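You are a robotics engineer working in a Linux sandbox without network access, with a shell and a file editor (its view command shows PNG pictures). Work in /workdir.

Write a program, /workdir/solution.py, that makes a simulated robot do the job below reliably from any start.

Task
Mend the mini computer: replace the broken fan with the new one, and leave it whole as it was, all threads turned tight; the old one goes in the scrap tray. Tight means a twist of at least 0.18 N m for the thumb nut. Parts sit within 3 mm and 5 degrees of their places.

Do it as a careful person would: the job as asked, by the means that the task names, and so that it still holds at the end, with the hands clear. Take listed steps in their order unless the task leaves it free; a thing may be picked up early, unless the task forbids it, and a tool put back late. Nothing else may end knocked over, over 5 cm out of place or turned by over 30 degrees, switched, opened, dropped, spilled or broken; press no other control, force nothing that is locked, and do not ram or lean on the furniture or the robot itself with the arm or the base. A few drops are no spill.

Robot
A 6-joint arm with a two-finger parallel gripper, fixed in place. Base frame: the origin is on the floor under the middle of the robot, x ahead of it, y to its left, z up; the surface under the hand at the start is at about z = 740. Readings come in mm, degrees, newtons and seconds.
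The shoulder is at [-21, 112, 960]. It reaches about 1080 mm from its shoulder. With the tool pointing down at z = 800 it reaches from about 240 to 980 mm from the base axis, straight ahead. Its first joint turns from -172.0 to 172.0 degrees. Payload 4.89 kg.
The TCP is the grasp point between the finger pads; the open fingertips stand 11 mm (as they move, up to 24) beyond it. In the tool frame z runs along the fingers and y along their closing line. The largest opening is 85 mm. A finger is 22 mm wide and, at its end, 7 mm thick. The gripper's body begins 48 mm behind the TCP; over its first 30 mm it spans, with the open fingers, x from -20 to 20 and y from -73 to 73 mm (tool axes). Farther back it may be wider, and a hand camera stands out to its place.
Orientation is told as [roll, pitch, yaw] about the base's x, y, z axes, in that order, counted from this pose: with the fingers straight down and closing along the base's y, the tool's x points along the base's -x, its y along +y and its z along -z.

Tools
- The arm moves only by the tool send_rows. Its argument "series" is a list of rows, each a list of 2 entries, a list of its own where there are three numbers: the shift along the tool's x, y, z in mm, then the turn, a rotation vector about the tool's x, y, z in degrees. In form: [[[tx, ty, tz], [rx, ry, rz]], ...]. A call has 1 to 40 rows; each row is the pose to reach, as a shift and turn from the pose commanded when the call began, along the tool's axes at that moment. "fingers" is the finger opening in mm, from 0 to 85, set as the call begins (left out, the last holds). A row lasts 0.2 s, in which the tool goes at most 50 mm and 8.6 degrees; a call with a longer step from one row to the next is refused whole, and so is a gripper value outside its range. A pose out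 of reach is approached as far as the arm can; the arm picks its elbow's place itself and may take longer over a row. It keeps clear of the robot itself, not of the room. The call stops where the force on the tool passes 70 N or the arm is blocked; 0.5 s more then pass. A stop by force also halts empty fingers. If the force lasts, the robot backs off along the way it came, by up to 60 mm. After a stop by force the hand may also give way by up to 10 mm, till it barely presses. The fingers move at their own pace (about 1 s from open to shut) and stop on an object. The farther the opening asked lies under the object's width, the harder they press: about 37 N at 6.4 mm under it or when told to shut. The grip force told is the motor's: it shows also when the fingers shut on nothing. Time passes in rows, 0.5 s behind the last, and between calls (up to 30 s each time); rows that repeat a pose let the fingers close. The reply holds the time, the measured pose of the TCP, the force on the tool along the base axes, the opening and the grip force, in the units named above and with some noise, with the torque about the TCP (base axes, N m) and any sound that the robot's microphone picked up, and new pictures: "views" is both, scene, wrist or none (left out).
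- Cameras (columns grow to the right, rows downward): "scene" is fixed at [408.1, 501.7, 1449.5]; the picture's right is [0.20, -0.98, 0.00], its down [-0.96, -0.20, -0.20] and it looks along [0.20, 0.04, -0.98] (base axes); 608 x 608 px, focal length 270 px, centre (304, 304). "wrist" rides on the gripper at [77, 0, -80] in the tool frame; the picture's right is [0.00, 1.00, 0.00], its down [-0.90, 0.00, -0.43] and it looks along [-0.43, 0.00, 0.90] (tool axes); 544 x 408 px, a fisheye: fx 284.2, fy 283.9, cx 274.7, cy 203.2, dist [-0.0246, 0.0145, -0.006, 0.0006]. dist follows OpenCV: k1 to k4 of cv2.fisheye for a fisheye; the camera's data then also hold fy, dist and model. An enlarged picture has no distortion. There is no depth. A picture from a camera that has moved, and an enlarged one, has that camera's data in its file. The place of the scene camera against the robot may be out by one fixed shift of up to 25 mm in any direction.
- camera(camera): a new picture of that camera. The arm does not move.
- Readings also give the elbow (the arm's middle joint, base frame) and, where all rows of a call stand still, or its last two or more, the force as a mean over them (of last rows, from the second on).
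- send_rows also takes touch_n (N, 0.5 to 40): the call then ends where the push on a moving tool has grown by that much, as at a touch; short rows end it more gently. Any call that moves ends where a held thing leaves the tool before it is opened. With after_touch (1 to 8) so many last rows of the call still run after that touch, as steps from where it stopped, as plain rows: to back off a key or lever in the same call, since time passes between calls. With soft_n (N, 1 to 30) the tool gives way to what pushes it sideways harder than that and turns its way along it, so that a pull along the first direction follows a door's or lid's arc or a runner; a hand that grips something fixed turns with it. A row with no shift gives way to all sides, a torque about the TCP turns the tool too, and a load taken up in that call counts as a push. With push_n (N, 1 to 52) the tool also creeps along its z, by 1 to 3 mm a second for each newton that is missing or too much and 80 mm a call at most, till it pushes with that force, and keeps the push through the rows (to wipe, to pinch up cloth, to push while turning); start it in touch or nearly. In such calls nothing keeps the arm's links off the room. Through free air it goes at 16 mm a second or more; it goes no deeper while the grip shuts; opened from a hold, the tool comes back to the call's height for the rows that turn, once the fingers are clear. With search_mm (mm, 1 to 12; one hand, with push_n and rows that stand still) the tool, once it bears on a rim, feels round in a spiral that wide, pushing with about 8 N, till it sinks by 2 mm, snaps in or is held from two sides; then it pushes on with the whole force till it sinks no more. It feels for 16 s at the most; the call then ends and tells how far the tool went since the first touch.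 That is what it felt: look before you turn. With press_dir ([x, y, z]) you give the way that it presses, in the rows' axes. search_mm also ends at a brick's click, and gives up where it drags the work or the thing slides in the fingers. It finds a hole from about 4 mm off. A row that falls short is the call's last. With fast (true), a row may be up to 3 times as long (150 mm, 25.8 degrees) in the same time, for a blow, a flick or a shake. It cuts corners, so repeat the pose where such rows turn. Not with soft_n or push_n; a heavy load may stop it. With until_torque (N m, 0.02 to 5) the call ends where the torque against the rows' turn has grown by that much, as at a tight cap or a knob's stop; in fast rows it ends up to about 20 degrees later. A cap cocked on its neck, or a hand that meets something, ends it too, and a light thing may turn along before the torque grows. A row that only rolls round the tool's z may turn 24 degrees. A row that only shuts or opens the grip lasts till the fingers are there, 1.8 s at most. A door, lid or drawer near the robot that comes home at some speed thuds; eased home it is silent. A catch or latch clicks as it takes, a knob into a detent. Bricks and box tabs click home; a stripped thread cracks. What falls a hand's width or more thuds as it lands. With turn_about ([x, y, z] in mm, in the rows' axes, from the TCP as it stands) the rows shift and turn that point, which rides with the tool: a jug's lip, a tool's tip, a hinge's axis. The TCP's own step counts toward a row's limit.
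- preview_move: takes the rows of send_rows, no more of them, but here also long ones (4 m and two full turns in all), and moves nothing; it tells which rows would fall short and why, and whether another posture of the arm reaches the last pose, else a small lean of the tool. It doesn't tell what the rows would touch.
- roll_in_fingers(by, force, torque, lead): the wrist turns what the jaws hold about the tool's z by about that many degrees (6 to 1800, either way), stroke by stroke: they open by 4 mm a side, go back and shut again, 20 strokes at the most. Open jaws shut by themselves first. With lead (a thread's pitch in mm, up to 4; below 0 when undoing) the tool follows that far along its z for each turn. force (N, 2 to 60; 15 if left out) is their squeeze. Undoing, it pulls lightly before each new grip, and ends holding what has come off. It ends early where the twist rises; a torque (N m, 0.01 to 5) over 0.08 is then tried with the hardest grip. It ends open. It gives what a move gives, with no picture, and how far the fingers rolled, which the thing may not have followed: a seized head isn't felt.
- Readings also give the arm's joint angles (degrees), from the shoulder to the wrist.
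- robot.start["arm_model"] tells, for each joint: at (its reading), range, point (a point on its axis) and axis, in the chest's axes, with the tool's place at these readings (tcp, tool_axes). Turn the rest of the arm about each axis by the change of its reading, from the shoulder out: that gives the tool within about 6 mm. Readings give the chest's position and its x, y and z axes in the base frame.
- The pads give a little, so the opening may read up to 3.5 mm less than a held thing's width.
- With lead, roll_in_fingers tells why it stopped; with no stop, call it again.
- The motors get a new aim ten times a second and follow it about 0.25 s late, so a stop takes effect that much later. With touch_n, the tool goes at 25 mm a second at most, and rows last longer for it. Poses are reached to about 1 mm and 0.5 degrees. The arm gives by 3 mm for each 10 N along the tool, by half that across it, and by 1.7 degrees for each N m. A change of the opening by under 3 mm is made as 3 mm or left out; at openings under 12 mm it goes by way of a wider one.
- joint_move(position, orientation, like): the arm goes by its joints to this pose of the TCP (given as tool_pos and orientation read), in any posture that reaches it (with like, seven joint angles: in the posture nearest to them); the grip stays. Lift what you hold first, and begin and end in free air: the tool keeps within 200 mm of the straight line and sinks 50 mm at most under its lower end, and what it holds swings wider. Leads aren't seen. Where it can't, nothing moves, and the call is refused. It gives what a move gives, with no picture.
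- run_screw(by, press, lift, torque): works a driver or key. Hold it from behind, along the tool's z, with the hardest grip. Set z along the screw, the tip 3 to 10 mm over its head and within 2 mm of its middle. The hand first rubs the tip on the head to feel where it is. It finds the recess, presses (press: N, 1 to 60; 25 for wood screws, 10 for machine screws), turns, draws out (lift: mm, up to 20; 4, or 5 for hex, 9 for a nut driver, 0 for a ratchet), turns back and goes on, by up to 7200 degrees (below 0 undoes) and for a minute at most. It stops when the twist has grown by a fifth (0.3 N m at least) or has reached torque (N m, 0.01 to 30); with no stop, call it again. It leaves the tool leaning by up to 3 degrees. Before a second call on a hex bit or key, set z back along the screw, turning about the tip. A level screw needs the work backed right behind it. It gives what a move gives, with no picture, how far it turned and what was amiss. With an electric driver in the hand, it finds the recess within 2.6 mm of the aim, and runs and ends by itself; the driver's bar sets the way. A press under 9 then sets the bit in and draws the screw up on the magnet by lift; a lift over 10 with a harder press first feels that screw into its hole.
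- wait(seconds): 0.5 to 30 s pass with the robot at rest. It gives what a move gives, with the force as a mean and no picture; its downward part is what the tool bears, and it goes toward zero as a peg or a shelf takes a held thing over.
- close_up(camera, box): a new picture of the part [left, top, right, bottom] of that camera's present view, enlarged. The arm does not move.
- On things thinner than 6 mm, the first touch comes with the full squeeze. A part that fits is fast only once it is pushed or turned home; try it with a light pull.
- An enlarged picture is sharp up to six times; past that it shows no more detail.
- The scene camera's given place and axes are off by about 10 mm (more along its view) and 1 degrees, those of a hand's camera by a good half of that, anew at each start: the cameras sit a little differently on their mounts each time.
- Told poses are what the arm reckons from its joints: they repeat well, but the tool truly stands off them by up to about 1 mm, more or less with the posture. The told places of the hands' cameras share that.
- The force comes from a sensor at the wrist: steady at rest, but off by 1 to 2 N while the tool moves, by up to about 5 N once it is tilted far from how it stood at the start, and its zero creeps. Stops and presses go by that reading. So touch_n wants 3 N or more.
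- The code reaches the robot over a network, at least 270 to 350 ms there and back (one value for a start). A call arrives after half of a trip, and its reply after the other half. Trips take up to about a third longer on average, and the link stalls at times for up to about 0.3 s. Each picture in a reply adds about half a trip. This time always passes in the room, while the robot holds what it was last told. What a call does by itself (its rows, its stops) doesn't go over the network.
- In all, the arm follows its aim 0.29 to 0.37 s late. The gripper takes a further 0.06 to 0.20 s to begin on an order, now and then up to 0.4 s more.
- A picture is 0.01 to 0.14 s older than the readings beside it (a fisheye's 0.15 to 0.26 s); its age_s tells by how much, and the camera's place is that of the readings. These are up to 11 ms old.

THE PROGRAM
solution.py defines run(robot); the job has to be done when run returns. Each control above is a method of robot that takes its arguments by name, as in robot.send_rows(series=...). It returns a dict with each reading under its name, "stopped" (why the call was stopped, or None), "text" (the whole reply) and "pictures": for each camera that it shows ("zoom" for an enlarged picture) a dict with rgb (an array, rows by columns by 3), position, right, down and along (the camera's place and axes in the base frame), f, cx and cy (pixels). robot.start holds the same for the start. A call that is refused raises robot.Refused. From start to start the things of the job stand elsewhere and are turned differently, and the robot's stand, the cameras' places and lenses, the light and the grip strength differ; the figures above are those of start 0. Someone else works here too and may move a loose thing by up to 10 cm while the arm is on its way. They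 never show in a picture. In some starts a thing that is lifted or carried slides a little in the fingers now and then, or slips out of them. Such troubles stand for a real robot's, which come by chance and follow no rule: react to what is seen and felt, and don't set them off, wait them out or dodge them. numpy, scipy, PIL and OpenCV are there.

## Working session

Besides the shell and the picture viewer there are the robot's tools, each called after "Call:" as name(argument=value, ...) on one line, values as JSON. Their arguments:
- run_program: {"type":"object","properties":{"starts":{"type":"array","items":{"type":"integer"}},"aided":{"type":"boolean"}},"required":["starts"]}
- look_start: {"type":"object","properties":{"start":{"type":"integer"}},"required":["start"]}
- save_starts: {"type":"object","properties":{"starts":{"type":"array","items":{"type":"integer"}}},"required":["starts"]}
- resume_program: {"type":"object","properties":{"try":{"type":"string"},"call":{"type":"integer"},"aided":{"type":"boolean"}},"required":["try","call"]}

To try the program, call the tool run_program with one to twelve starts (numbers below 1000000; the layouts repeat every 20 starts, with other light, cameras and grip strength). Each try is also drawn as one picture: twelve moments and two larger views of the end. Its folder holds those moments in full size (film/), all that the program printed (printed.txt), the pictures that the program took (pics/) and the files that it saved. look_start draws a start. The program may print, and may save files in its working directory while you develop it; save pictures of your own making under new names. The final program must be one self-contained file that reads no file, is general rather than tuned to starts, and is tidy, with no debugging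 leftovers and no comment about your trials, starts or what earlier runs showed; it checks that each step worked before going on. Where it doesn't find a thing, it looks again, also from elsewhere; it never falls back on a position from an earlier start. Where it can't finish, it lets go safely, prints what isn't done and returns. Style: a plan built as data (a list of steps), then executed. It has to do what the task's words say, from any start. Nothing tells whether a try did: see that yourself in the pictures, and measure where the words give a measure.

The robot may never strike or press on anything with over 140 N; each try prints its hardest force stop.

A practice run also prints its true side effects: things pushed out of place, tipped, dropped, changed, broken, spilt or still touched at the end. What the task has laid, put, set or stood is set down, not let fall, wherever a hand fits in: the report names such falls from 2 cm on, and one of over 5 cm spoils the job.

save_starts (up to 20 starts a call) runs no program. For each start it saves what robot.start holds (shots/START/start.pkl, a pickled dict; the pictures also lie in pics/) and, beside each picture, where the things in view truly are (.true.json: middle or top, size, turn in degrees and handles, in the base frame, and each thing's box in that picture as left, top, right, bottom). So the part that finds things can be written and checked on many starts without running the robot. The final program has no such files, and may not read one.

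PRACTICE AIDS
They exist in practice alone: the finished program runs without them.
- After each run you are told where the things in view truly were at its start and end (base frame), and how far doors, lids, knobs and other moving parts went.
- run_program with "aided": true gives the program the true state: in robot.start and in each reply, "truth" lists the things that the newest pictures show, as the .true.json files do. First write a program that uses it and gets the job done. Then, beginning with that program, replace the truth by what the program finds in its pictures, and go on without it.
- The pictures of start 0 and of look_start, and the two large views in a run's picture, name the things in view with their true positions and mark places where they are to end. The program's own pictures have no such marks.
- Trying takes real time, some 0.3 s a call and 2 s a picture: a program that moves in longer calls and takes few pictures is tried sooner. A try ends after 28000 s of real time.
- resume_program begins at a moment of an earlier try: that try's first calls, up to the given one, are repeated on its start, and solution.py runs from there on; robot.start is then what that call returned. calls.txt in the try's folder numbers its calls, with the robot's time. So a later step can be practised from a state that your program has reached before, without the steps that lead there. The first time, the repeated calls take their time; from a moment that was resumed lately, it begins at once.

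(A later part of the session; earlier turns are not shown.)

View /workdir/m1.png

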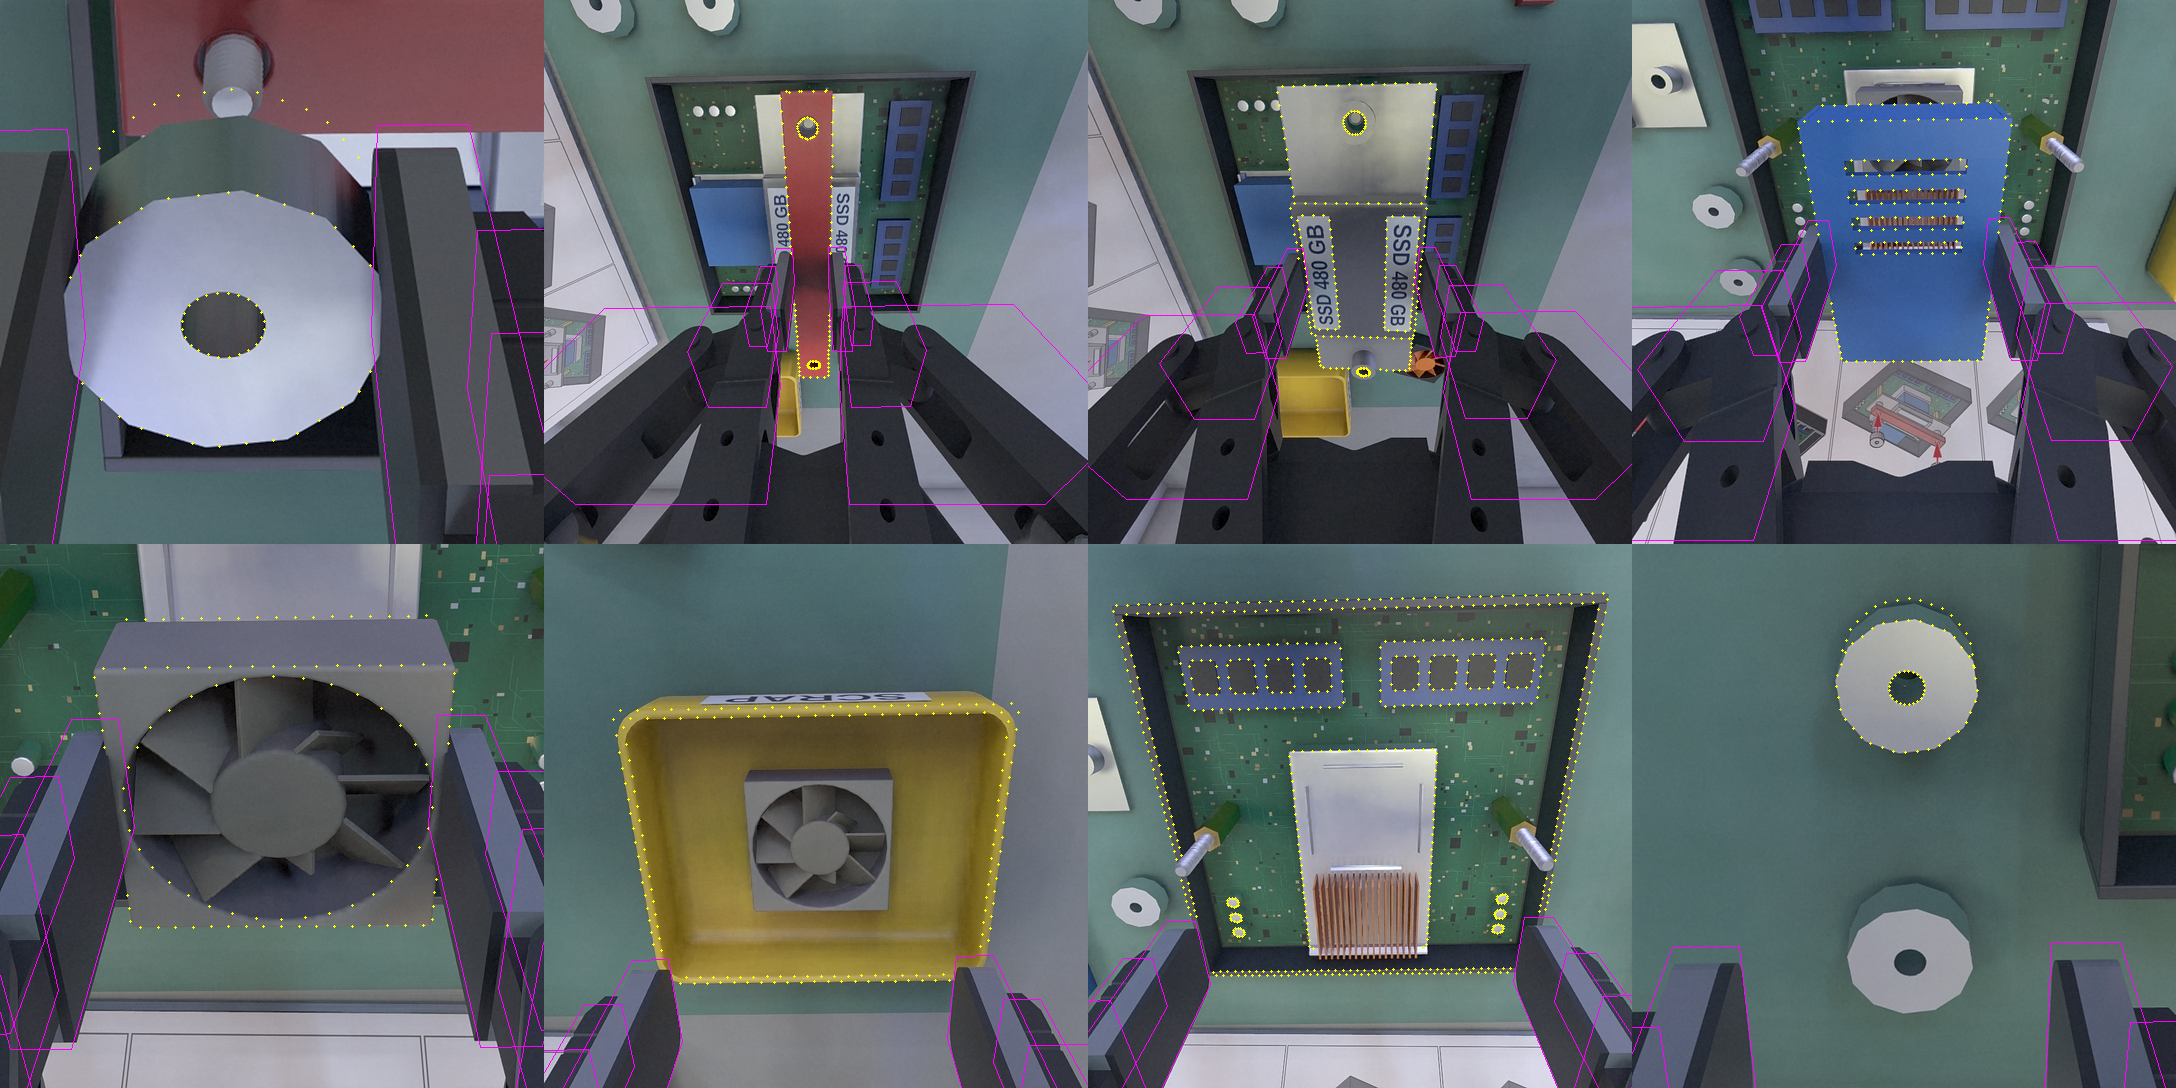

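```bash
cd /workdir && cat src/a_core.py && ls -la . dev src runs
```

```text
"""Replace the broken fan of the mini computer and leave the computer whole.

The parts are found by fitting models of their edges to pictures from the wrist camera, which is
first calibrated on the computer itself.  Lengths are in mm, angles in degrees, forces in N.
A pose is a 4 x 4 matrix.  The frame of a thing has its origin in the middle of its underside.
The frame of the hand has its origin at the TCP, z up the fingers and y along their closing line.
"""
import itertools
import math

import cv2
import numpy as np
from numpy.lib.stride_tricks import sliding_window_view
from numpy.linalg import inv, norm
from scipy.spatial.transform import Rotation

BENCH_Z = 740.0         # rough height of the bench; the true one is felt
PITCH = 1.0             # of the studs' thread
STUD_Y, STUD_TOP = 68.0, 64.4
TOOL_AXES = np.diag([-1.0, 1.0, -1.0])      # the tool's axes in the frame of the hand


class Trouble(Exception):
    """An attempt has failed; the step may be tried again."""


class Stuck(Exception):
    """The job cannot go on."""


# ---------------------------------------------------------------------------------------- poses

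def pose(x=0.0, y=0.0, z=0.0, roll=0.0, pitch=0.0, yaw=0.0):
    matrix = np.eye(4)
    matrix[:3, :3] = Rotation.from_euler("xyz", [roll, pitch, yaw], degrees=True).as_matrix()
    matrix[:3, 3] = x, y, z
    return matrix


def numbers(matrix):
    """x, y, z, roll, pitch and yaw of a pose."""
    return np.r_[matrix[:3, 3], Rotation.from_matrix(matrix[:3, :3]).as_euler("xyz", degrees=True)]


def apply(matrix, points):
    return points @ matrix[:3, :3].T + matrix[:3, 3]


def raised(matrix, height):
    return pose(z=height) @ matrix


def yaw_of(matrix):
    return math.degrees(math.atan2(matrix[1, 0], matrix[0, 0]))


def tilt_of(matrix):
    return math.degrees(math.acos(np.clip(matrix[2, 2], -1, 1)))


def wrap(angle, period=360.0):
    return (angle + period / 2) % period - period / 2


# --------------------------------------------------------------------------------------- shapes

def box(x0, x1, y0, y1):
    (x0, x1), (y0, y1) = sorted((x0, x1)), sorted((y0, y1))
    return np.array([(x0, y0), (x1, y0), (x1, y1), (x0, y1)], float)


def oblong(length, width):
    return box(-length / 2, length / 2, -width / 2, width / 2)


def disc(radius, x=0.0, y=0.0, sides=24):
    """A regular polygon whose flats lie at that radius."""
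    angle = (np.arange(sides) + 0.5) * 2 * np.pi / sides
    return np.c_[np.cos(angle), np.sin(angle)] * radius / math.cos(math.pi / sides) + (x, y)


class Solid:
    """An upright convex prism, kept as its bounding planes."""

    def __init__(self, outline, low, high):
        side = np.roll(outline, -1, 0) - outline
        outward = np.c_[side[:, 1], -side[:, 0]] / norm(side, axis=1)[:, None]
        self.normals = np.r_[np.c_[outward, np.zeros(len(side))], [(0, 0, 1), (0, 0, -1)]]
        self.offsets = np.r_[(outward * outline).sum(1), high, -low]
        self.corners = np.array([(x, y, z) for x, y in outline for z in (low, high)])

    def distance(self, points):
        return (points @ self.normals.T - self.offsets).max(-1)

    def hides(self, eye, points, grow):
        """Whether the prism, grown by so much, lies between the eye and each point."""
        room = self.offsets + grow - self.normals @ eye
        rate = (points - eye) @ self.normals.T
        meet = room / np.where(np.abs(rate) < 1e-9, 1e-9, rate)
        enter = np.where(rate <= -1e-9, meet, 0).max(1)
        leave = np.where(rate > -1e-9, meet, 1).min(1)
        return enter < np.minimum(leave, 1)


class Shape:
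    """What a thing looks like: its edges, its solid body, its symmetry and its colour."""

    def __init__(self, lines, solids, symmetry=360, tint=None, spots=(), spacing=4.0):
        points, tangents = [], []
        for outline, z in lines:
            for start, end in zip(outline, np.roll(outline, -1, 0)):
                count = max(1, round(norm(end - start) / spacing))
                for share in (np.arange(count) + 0.5) / count:
                    points.append((*(start + share * (end - start)), z))
                    tangents.append((*(end - start) / norm(end - start), 0))
        self.points, self.tangents = np.array(points), np.array(tangents)
        self.solids = [Solid(*solid) for solid in solids]
        self.corners = np.concatenate([solid.corners for solid in self.solids])
        self.height = self.corners[:, 2].max()
        self.radius = norm(self.corners[:, :2], axis=1).max()
        self.symmetry, self.tint, self.spots = symmetry, tint, np.array(spots, float)


def is_red(r, g, b):
    return (r > 1.5 * g) & (r > 1.3 * b)


def is_blue(r, g, b):
    return (b > 1.5 * r) & (b > 1.15 * g)


def is_orange(r, g, b):
    return (r > 1.25 * g) & (r > 1.7 * b)


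def is_yellow(r, g, b):
    return (g > 1.6 * b) & (r > 0.95 * g) & (r < 1.7 * g)


def is_grey(r, g, b):
    return np.maximum.reduce([r, g, b]) < 1.5 * np.minimum.reduce([r, g, b])


def block(outline, height):
    """The edges of a prism that stands on z = 0."""
    return [(outline, height), (outline, 0)]


def walls(length, width, thickness, height):
    x, y = length / 2, width / 2
    return [(outline, 0, height) for s in (-1, 1) for outline in
            (box(-x, x, s * y, s * (y - thickness)), box(s * x, s * (x - thickness), -y, y))]


def fan_shape(tint):
    return Shape(block(oblong(50, 50), 15) + [(disc(23.4, sides=36), 15), (disc(10.3), 14.3)],
                 [(oblong(50, 50), 0, 15)], 90, tint,
                 [(x, y, 14.3) for x, y in disc(5, sides=6)], spacing=3)


SIDES = (-1, 1)
NUT = Shape(block(disc(12.6, sides=12), 14) + [(disc(3.25), 14)], [(disc(12.6, sides=12), 0, 14)],
            30, is_grey, [(x, y, 14) for x, y in disc(8, sides=6)], spacing=2)
BRACE = Shape(block(oblong(160, 18), 8) + [(disc(3.63, s * STUD_Y), 8) for s in SIDES],
              [(oblong(160, 18), 0, 8)], 180, is_red, [(x, 0, 8) for x in range(-50, 51, 10)])
CADDY = Shape([(oblong(159.6, 55.8), 3.4), (oblong(76.8, 53.6), 11.8)]
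              + [(box(-33, 33, s * 11.5, s * 24.5), 11.8) for s in SIDES]
              + [(disc(3.7, s * STUD_Y), 12) for s in SIDES],
              [(oblong(159.6, 55.8), 0, 3.4), (oblong(76.8, 53.6), 0, 11.8)]
              + [(disc(7, s * STUD_Y, sides=8), 0, 12) for s in SIDES],
              180, is_grey, [(x, s * 10, 11.8) for x in (-30, 0, 30) for s in SIDES])
DUCT = Shape(block(oblong(104.6, 59), 18)
             + [(box(x - 2.4, x + 2.4, -17.9, 17.9), 18) for x in (-37.85, -27.85, -17.85, -7.85)],
             [(oblong(104.6, 59), 0, 18)], 360, is_blue,
             [(x, s * 24, 18) for x in (-40, -20, 0, 20, 40) for s in SIDES])
OLD_FAN, NEW_FAN = fan_shape(is_grey), fan_shape(is_orange)
TRAY = Shape([(oblong(119, 99), 30), (oblong(114, 94), 30)], walls(119, 99, 2.5, 30), 180, is_yellow,
             [(s * 45, y, 4) for y in (-30, 0, 30) for s in SIDES], spacing=5)
CASE = Shape([(oblong(180, 180), 25.8), (oblong(174.3, 174.3), 25.8), (box(-32.7, 79, -32.55, 32.55), 17.7)]
             + [(box(-75.85, -50.2, s * 8.15, s * 75.8), 10.4) for s in SIDES]
             + [(box(-70.2, -56.8, s * (y - 5.7), s * (y + 5.7)), 10.9)
                for y in (18.5, 34.5, 50.5, 66.5) for s in SIDES]
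             + [(disc(3, x, s * 72, sides=12), 13.8) for x in (50, 60, 70) for s in SIDES],
             walls(180, 180, 2.85, 25.8)
             + [(oblong(180, 180), 0, 7), (box(-32.7, 79, -32.55, 32.55), 0, 17.7), (box(29, 79, -26, 26), 0, 33)]
             + [(disc(5, 0, s * STUD_Y, sides=6), 0, 36.4) for s in SIDES]
             + [(disc(3, 0, s * STUD_Y, sides=6), 0, STUD_TOP) for s in SIDES])


def finger_reach(opening):
    """How far the fingertips stand beyond the TCP; they swing on links as they close."""
    return math.sqrt(57.5 ** 2 - (opening / 2 - 5.5) ** 2) - 33.4


def hand_solids(opening):
    """The pads, the links behind them and the body of the gripper."""
    tip, y = -finger_reach(opening), opening / 2
    return [Solid(box(-20, 20, -73, 73), 48, 140)] + [Solid(*solid) for s in SIDES for solid in (
        (box(-11, 11, s * y, s * (y + 7.5)), tip, tip + 38),
        (box(-8, 8, s * (y + 7), s * (y + 14)), tip + 10, tip + 38),
        (box(-14, 14, s * (y + 5), s * (y + 24)), tip + 28, tip + 55),
        (box(-20, 20, s * (y + 2), s * max(y + 30, 62)), tip + 45, 50))]


class Thing:
    """A thing of the job and what is known of its whereabouts."""

    def __init__(self, name, shape, seat=None, width=0.0, grip_height=0.0, lead_in=0.0):
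        self.name, self.shape = name, shape
        self.seat = seat                    # its place, in the frame of the case
        self.width = width                  # between the faces that are gripped
        self.grip_height = grip_height      # of the fingertips over its underside
        self.lead_in = lead_in              # over its seat, where it first meets what guides it
        self.pose = None                    # in the base frame, while that is known
        self.seated = False
        self.spot = None                    # kept free for it on the mat


# --------------------------------------------------------------------------------------- vision

class View:
    """A picture, and the pose of the camera that took it (x right, y down, z along)."""

    def __init__(self, picture, camera, hand=None, opening=0.0):
        self.lens, self.camera, self.hand, self.opening = picture, camera, hand, opening
        self.image = cv2.GaussianBlur(picture["rgb"].astype(np.float32), (0, 0), 0.9)

    def project(self, points, camera=None):
        return project(self.lens, self.camera if camera is None else camera, points)

    def sample(self, pixels):
        pixels = pixels.astype(np.float32)
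        return cv2.remap(self.image, pixels[..., 0], pixels[..., 1], cv2.INTER_LINEAR,
                         borderMode=cv2.BORDER_REPLICATE)

    def shows(self, points, bodies=()):
        """Which points lie in the picture, clear of the hand and of the (solids, pose, grow) bodies."""
        pixels = self.project(points)
        size = np.array(self.image.shape[1::-1])
        ahead = apply(inv(self.camera), points)
        seen = ((pixels > 3) & (pixels < size - 4)).all(1) & (ahead[:, 2] > 0.53 * norm(ahead, axis=1))
        if self.hand is not None:
            bodies = [*bodies, (hand_solids(self.opening), self.hand, 0.7)]
        for solids, place, grow in bodies:
            eye, local = apply(inv(place), self.camera[:3, 3]), apply(inv(place), points)
            for solid in solids:
                seen &= ~solid.hides(eye, local, grow)
        return seen

    def scale(self, point):
        """Pixels to the mm at a point."""
        return norm(self.project(point + self.camera[:3, 0]) - self.project(point))

    def edges(self, points, tangents, reach):
        """The nearest clear edge across each model edge: its pixel, the normal, and if there is one."""
        pixels = self.project(points)
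        along = self.project(points + 0.1 * tangents) - pixels
        along /= norm(along, axis=1)[:, None] + 1e-9
        across = np.c_[-along[:, 1], along[:, 0]]
        steps = np.arange(-math.ceil(reach) - 1, math.ceil(reach) + 1.25, 0.5)
        line = pixels[:, None] + steps[None, :, None] * across[:, None]
        profile = np.mean([self.sample(line + k * along[:, None]) for k in (-2, 0, 2)], 0)
        slope = norm(profile[:, 2:] - profile[:, :-2], axis=2)
        before, middle, after, steps = slope[:, :-2], slope[:, 1:-1], slope[:, 2:], steps[2:-2]
        merit = np.minimum(middle, 20) * np.exp(-(steps / reach) ** 2) * ((middle > before) & (middle >= after))
        best = np.arange(len(points)), merit.argmax(1)
        bend = np.minimum(before[best] - 2 * middle[best] + after[best], -1e-6)
        shift = steps[best[1]] + 0.25 * np.clip((before[best] - after[best]) / bend, -1, 1)
        return pixels + shift[:, None] * across, across, (merit[best] > 0) & (middle[best] > 3)


def project(lens, camera, points):
    local = (points - camera[:3, 3]) @ camera[:3, :3]
    if "dist" in lens:
        off_axis = np.hypot(local[..., 0], local[..., 1]) + 1e-9
        angle = np.arctan2(off_axis, local[..., 2])
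        factor = angle * np.polyval([*lens["dist"][::-1], 1], angle ** 2) / off_axis
    else:
        factor = 1 / np.maximum(local[..., 2], 1e-3)
    return np.stack([lens["cx"] - 0.5 + lens["f"] * factor * local[..., 0],
                     lens["cy"] - 0.5 + lens.get("fy", lens["f"]) * factor * local[..., 1]], -1)


def camera_of(picture):
    """The pose that a picture tells for its camera."""
    camera = np.eye(4)
    axes = np.array([picture["right"], picture["down"], picture["along"]], float).T
    camera[:3, :3], camera[:3, 3] = Rotation.from_matrix(axes).as_matrix(), picture["position"]
    return camera


def plane_grid(place, half, step, z=0.0):
    """Points of a square grid, so many steps to each side, in a plane of that frame."""
    x, y = np.meshgrid(*[np.arange(-half, half + 1) * step] * 2, indexing="ij")
    return apply(place, np.stack([x, y, np.full(x.shape, z)], -1))


def edge_field(view, grid):
    """Edge directions on a grid, as complex numbers of twice the angle and of size up to one."""
    flat = view.sample(view.project(grid))
    slope = (cv2.Sobel(flat, cv2.CV_32F, 0, 1) + 1j * cv2.Sobel(flat, cv2.CV_32F, 1, 0)) / 8
    field = (slope ** 2).sum(2)
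    field = (field / (np.abs(field) + 16)).astype(np.complex64)
    return cv2.GaussianBlur(field.view(np.float32).reshape(*field.shape, 2), (0, 0), 0.9).view(np.complex64)[..., 0]


def match(view, shape, guess, radius, turn, step, count=1):
    """Slide and turn a shape in the plane of the guess; the best (score, pose) pairs."""
    upper = np.flatnonzero(shape.points[:, 2] > 0)
    upper = upper[::max(1, len(upper) // 150)]
    points, tangents = shape.points[upper], shape.tangents[upper]
    levels, level = np.unique(np.round(points[:, 2] / step / 2) * step * 2, return_inverse=True)
    slide, margin = math.ceil(radius / step), math.ceil(shape.radius / step) + 1
    fields = [edge_field(view, plane_grid(guess, slide + margin, step, points[level == k, 2].mean()))
              for k in range(len(levels))]
    windows = sliding_window_view(np.array(fields), (2 * slide + 1,) * 2, axis=(1, 2))
    turn = min(turn, shape.symmetry / 2)
    yaws = np.linspace(-turn, turn, 2 * math.ceil(math.radians(turn) * shape.radius / step / 2) + 1)
    scores = []
    for yaw in yaws:
        cells = np.round(apply(pose(yaw=yaw), points)[:, :2] / step).astype(int) + margin
        along = apply(pose(yaw=yaw), tangents)
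        weights = -(along[:, 0] - 1j * along[:, 1]).astype(np.complex64) ** 2 / len(points)
        scores.append(np.tensordot(weights, windows[level, cells[:, 0], cells[:, 1]], 1).real)
    score, best_yaw = np.max(scores, 0), yaws[np.argmax(scores, 0)]
    found, apart = [], math.ceil(6 / step)
    for _ in range(count):
        i, j = np.unravel_index(score.argmax(), score.shape)
        found.append((score[i, j], guess @ pose((i - slide) * step, (j - slide) * step, yaw=best_yaw[i, j])))
        score[max(0, i - apart):i + apart + 1, max(0, j - apart):j + apart + 1] = -1
    return found


def solve(residuals, start, doubt, tolerance):
    """Robust least squares, in which the unknowns are drawn to zero by their doubt."""
    values = np.array(start, float)
    for _ in range(4):
        errors = residuals(values)
        slopes = np.array([residuals(values + nudge) - errors for nudge in np.eye(len(values)) * 0.01]).T / 0.01
        weights = 1 / (tolerance ** 2 + errors ** 2) / 4
        values -= np.linalg.solve(slopes.T @ (slopes * weights[:, None]) + np.diag(doubt ** -2.0),
                                  slopes.T @ (errors * weights) + values / doubt ** 2)
    return values


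def refine(view, shape, guess, doubt, bodies=(), reach=2.5):
    """Draw a shape's edges onto those of the picture; its pose and the share of them that agree."""
    doubt, change, place = np.array(doubt, float), np.zeros(6), guess
    scale = view.scale(guess[:3, 3])
    for share in (1, 0.6, 0.35, 0.2, 0.1):
        seen = view.shows(apply(place, shape.points), [*bodies, (shape.solids, place, -0.25)])
        if seen.sum() < max(20, 0.15 * len(seen)):
            return place, 0.0
        points, span = shape.points[seen], max(2.0, reach * share * scale)
        pixels, across, clear = view.edges(apply(place, points), shape.tangents[seen] @ place[:3, :3].T, span)

        def residuals(values):
            return ((view.project(apply(guess @ pose(*values), points)) - pixels) * across).sum(1)[clear]

        change = solve(residuals, change, doubt, span / 4)
        place = guess @ pose(*change)
    agreement = (np.abs(residuals(change)) < max(0.9, 0.25 * scale)).sum() / len(points)
    return place, agreement


def has_tint(view, shape, place, bodies=()):
    if shape.tint is None:
        return True
    spots = apply(place, shape.spots)
    spots = spots[view.shows(spots, bodies)]
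    return len(spots) == 0 or shape.tint(*view.sample(view.project(spots)[None])[0].T).mean() > 0.5


# ------------------------------------------------------------------------------------------ arm

class Arm:
    """Moves the hand through poses in the base frame, and takes its pictures."""

    def __init__(self, robot):
        self.robot, self.reading = robot, robot.start
        self.aim = self.hand()                          # the pose last commanded
        self.lens = robot.start["pictures"]["wrist"]
        self.mount = inv(self.hand()) @ camera_of(self.lens)
        self.wrist_range = robot.start["arm_model"]["range"][-1][1] - 7

    def hand(self):
        return pose(*self.reading["tool_pos"], *self.reading["orientation"])

    def opening(self):
        return self.reading["grip_width"]

    def wrist(self, place):
        """The angle that the last joint will have at a pose."""
        bearing = [math.degrees(math.atan2(p[1, 3], p[0, 3])) for p in (self.hand(), place)]
        turn = yaw_of(self.hand()) - yaw_of(place) + bearing[1] - bearing[0]
        return wrap(self.reading["joint angles"][-1] + turn)

    def follow(self, path, **options):
        """Go through the poses, one to a row; tells whether the end was reached."""
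        rows = []
        for place in path:
            step = inv(self.aim) @ place
            turn = Rotation.from_matrix(step[:3, :3]).as_rotvec(degrees=True)
            rows.append([(TOOL_AXES @ step[:3, 3]).tolist(), (TOOL_AXES @ turn).tolist()])
        self.reading = self.robot.send_rows(series=rows, **options)
        if not self.reading["stopped"]:
            self.aim = path[-1]
            return True
        start, way, hand = self.aim, path[-1][:3, 3] - self.aim[:3, 3], self.hand()
        self.aim = hand.copy()
        if norm(way) > 1 and np.allclose(start[:3, :3], path[-1][:3, :3], atol=0.01):
            self.aim = pose(*way * (way @ (hand - start)[:3, 3]) / (way @ way)) @ start
        return False

    def move(self, place, step=40.0, **options):
        """Go straight to a pose, turning the way round that the wrist allows."""
        start, change = numbers(self.aim), numbers(place) - numbers(self.aim)
        wrist_turn = self.reading["joint angles"][-1] - self.wrist(place)
        change[5] = wrist_turn + wrap(change[5] - wrist_turn)
        rows = max(1, math.ceil(norm(change[:3]) / step), math.ceil(norm(change[3:]) / 8))
        shares = np.arange(1, rows + 1) / rows
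        if step > 10:
            shares = np.r_[0.4 / rows, (np.arange(1, rows + 1) - 0.3) / rows, 1, 1]
        path = [pose(*(start + share * change)) for share in shares]
        return all(self.follow(path[k:k + 40], **options) for k in range(0, len(path), 40))

    def go(self, place, step=40.0, **options):
        """Move through what should be free air."""
        if not self.move(place, step, **options):
            raise Trouble("the arm was stopped: " + self.reading["stopped"])

    def settle(self, place):
        """Come down onto a pose in short steps, and take out the arm's offset on the way."""
        for height in (2.4, 1.2, 0):
            self.go(raised(place, height), step=10)
            offset = numbers(inv(self.aim) @ self.hand())
            if height:
                self.aim = self.aim @ pose(*0.6 * offset)

    def spin(self, angle, rise=0.0, step=24.0, **options):
        """Turn the hand about its own axis, anticlockwise from above, after the fingers have moved."""
        rows = math.ceil(abs(angle) / step)
        first = 0 if "fingers" in options else 1
        return self.follow([self.aim @ pose(z=rise * k / rows, yaw=angle * k / rows)
                            for k in range(first, rows + 1)], **options)

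    def grip(self, opening):
        self.follow([self.aim], fingers=float(np.clip(opening, 0, 85)))

    def force(self):
        self.reading = self.robot.wait(seconds=0.5)
        return np.array(self.reading["mean force"])

    def look(self, points=None, margin=10.0):
        """A picture from the wrist: the whole view, or a close-up of the points."""
        if points is None:
            self.reading = self.robot.camera(camera="wrist")
            picture = self.reading["pictures"]["wrist"]
        else:
            around = np.concatenate([points + (x, y, 0) for x, y in oblong(2 * margin, 2 * margin)])
            pixels = project(self.lens, self.hand() @ self.mount, around)
            size = np.array(self.lens["rgb"].shape[1::-1])
            low = np.clip(pixels.min(0), size * 0.12, size * 0.75)
            high = np.clip(pixels.max(0), low + 40, size * 0.9)
            self.reading = self.robot.close_up(camera="wrist", box=[round(v) for v in (*low, *high)])
            picture = self.reading["pictures"]["zoom"]
        return View(picture, self.hand() @ self.mount, self.hand(), self.opening())
.:
total 4416
drwxr-xr-x  8 agent agent    4096 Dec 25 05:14 .
drwxr-xr-x 22 root  root     4096 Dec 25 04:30 ..
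drwxr-xr-x  2 agent agent    4096 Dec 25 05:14 dev
-rw-r--r--  1 agent agent 3206780 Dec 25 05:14 m1.png
-rw-r--r--  1 agent agent 1268001 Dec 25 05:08 m2.png
drwxr-xr-x  2 agent agent    4096 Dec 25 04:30 pics
drwxr-xr-x  9 agent agent    4096 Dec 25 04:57 runs
drwxr-xr-x 22 agent agent    4096 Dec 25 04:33 shots
-rw-r--r--  1 agent agent    6434 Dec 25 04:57 solution.py
drwxr-xr-x  2 agent agent    4096 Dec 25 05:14 src
drwxr-xr-x  3 agent agent    4096 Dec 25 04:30 start0
-rw-r--r--  1 agent agent     638 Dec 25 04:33 tools_mont.py

dev:
total 60
drwxr-xr-x 2 agent agent 4096 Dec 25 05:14 .
drwxr-xr-x 8 agent agent 4096 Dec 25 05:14 ..
-rw-r--r-- 1 agent agent 5146 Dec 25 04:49 base.py
-rw-r--r-- 1 agent agent  176 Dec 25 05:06 fix0.npy
-rw-r--r-- 1 agent agent 1187 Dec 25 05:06 m1.py
-rw-r--r-- 1 agent agent  739 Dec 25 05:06 m2.py
-rw-r--r-- 1 agent agent  845 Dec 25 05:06 m3.py
-rw-r--r-- 1 agent agent 1644 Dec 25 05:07 m4.py
-rw-r--r-- 1 agent agent 3277 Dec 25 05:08 m5.py
-rw-r--r-- 1 agent agent 6040 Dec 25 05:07 meas.py
-rw-r--r-- 1 agent agent 1043 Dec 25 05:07 p0.pkl
-rw-r--r-- 1 agent agent 2222 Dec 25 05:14 t1.py
-rw-r--r-- 1 agent agent  809 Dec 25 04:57 view.py

runs:
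total 36
drwxr-xr-x 9 agent agent 4096 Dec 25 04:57 .
drwxr-xr-x 8 agent agent 4096 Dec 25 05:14 ..
drwxr-xr-x 4 agent agent 4096 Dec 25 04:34 002_start0
drwxr-xr-x 4 agent agent 4096 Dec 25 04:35 003_start0
drwxr-xr-x 4 agent agent 4096 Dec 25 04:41 004_start0
drwxr-xr-x 4 agent agent 4096 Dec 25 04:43 005_start0
drwxr-xr-x 4 agent agent 4096 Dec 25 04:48 006_start0
drwxr-xr-x 4 agent agent 4096 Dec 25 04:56 007_start0
drwxr-xr-x 4 agent agent 4096 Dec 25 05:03 008_start0

src:
total 32
drwxr-xr-x 2 agent agent  4096 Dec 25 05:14 .
drwxr-xr-x 8 agent agent  4096 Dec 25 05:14 ..
-rw-r--r-- 1 agent agent 21928 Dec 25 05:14 a_core.py
```

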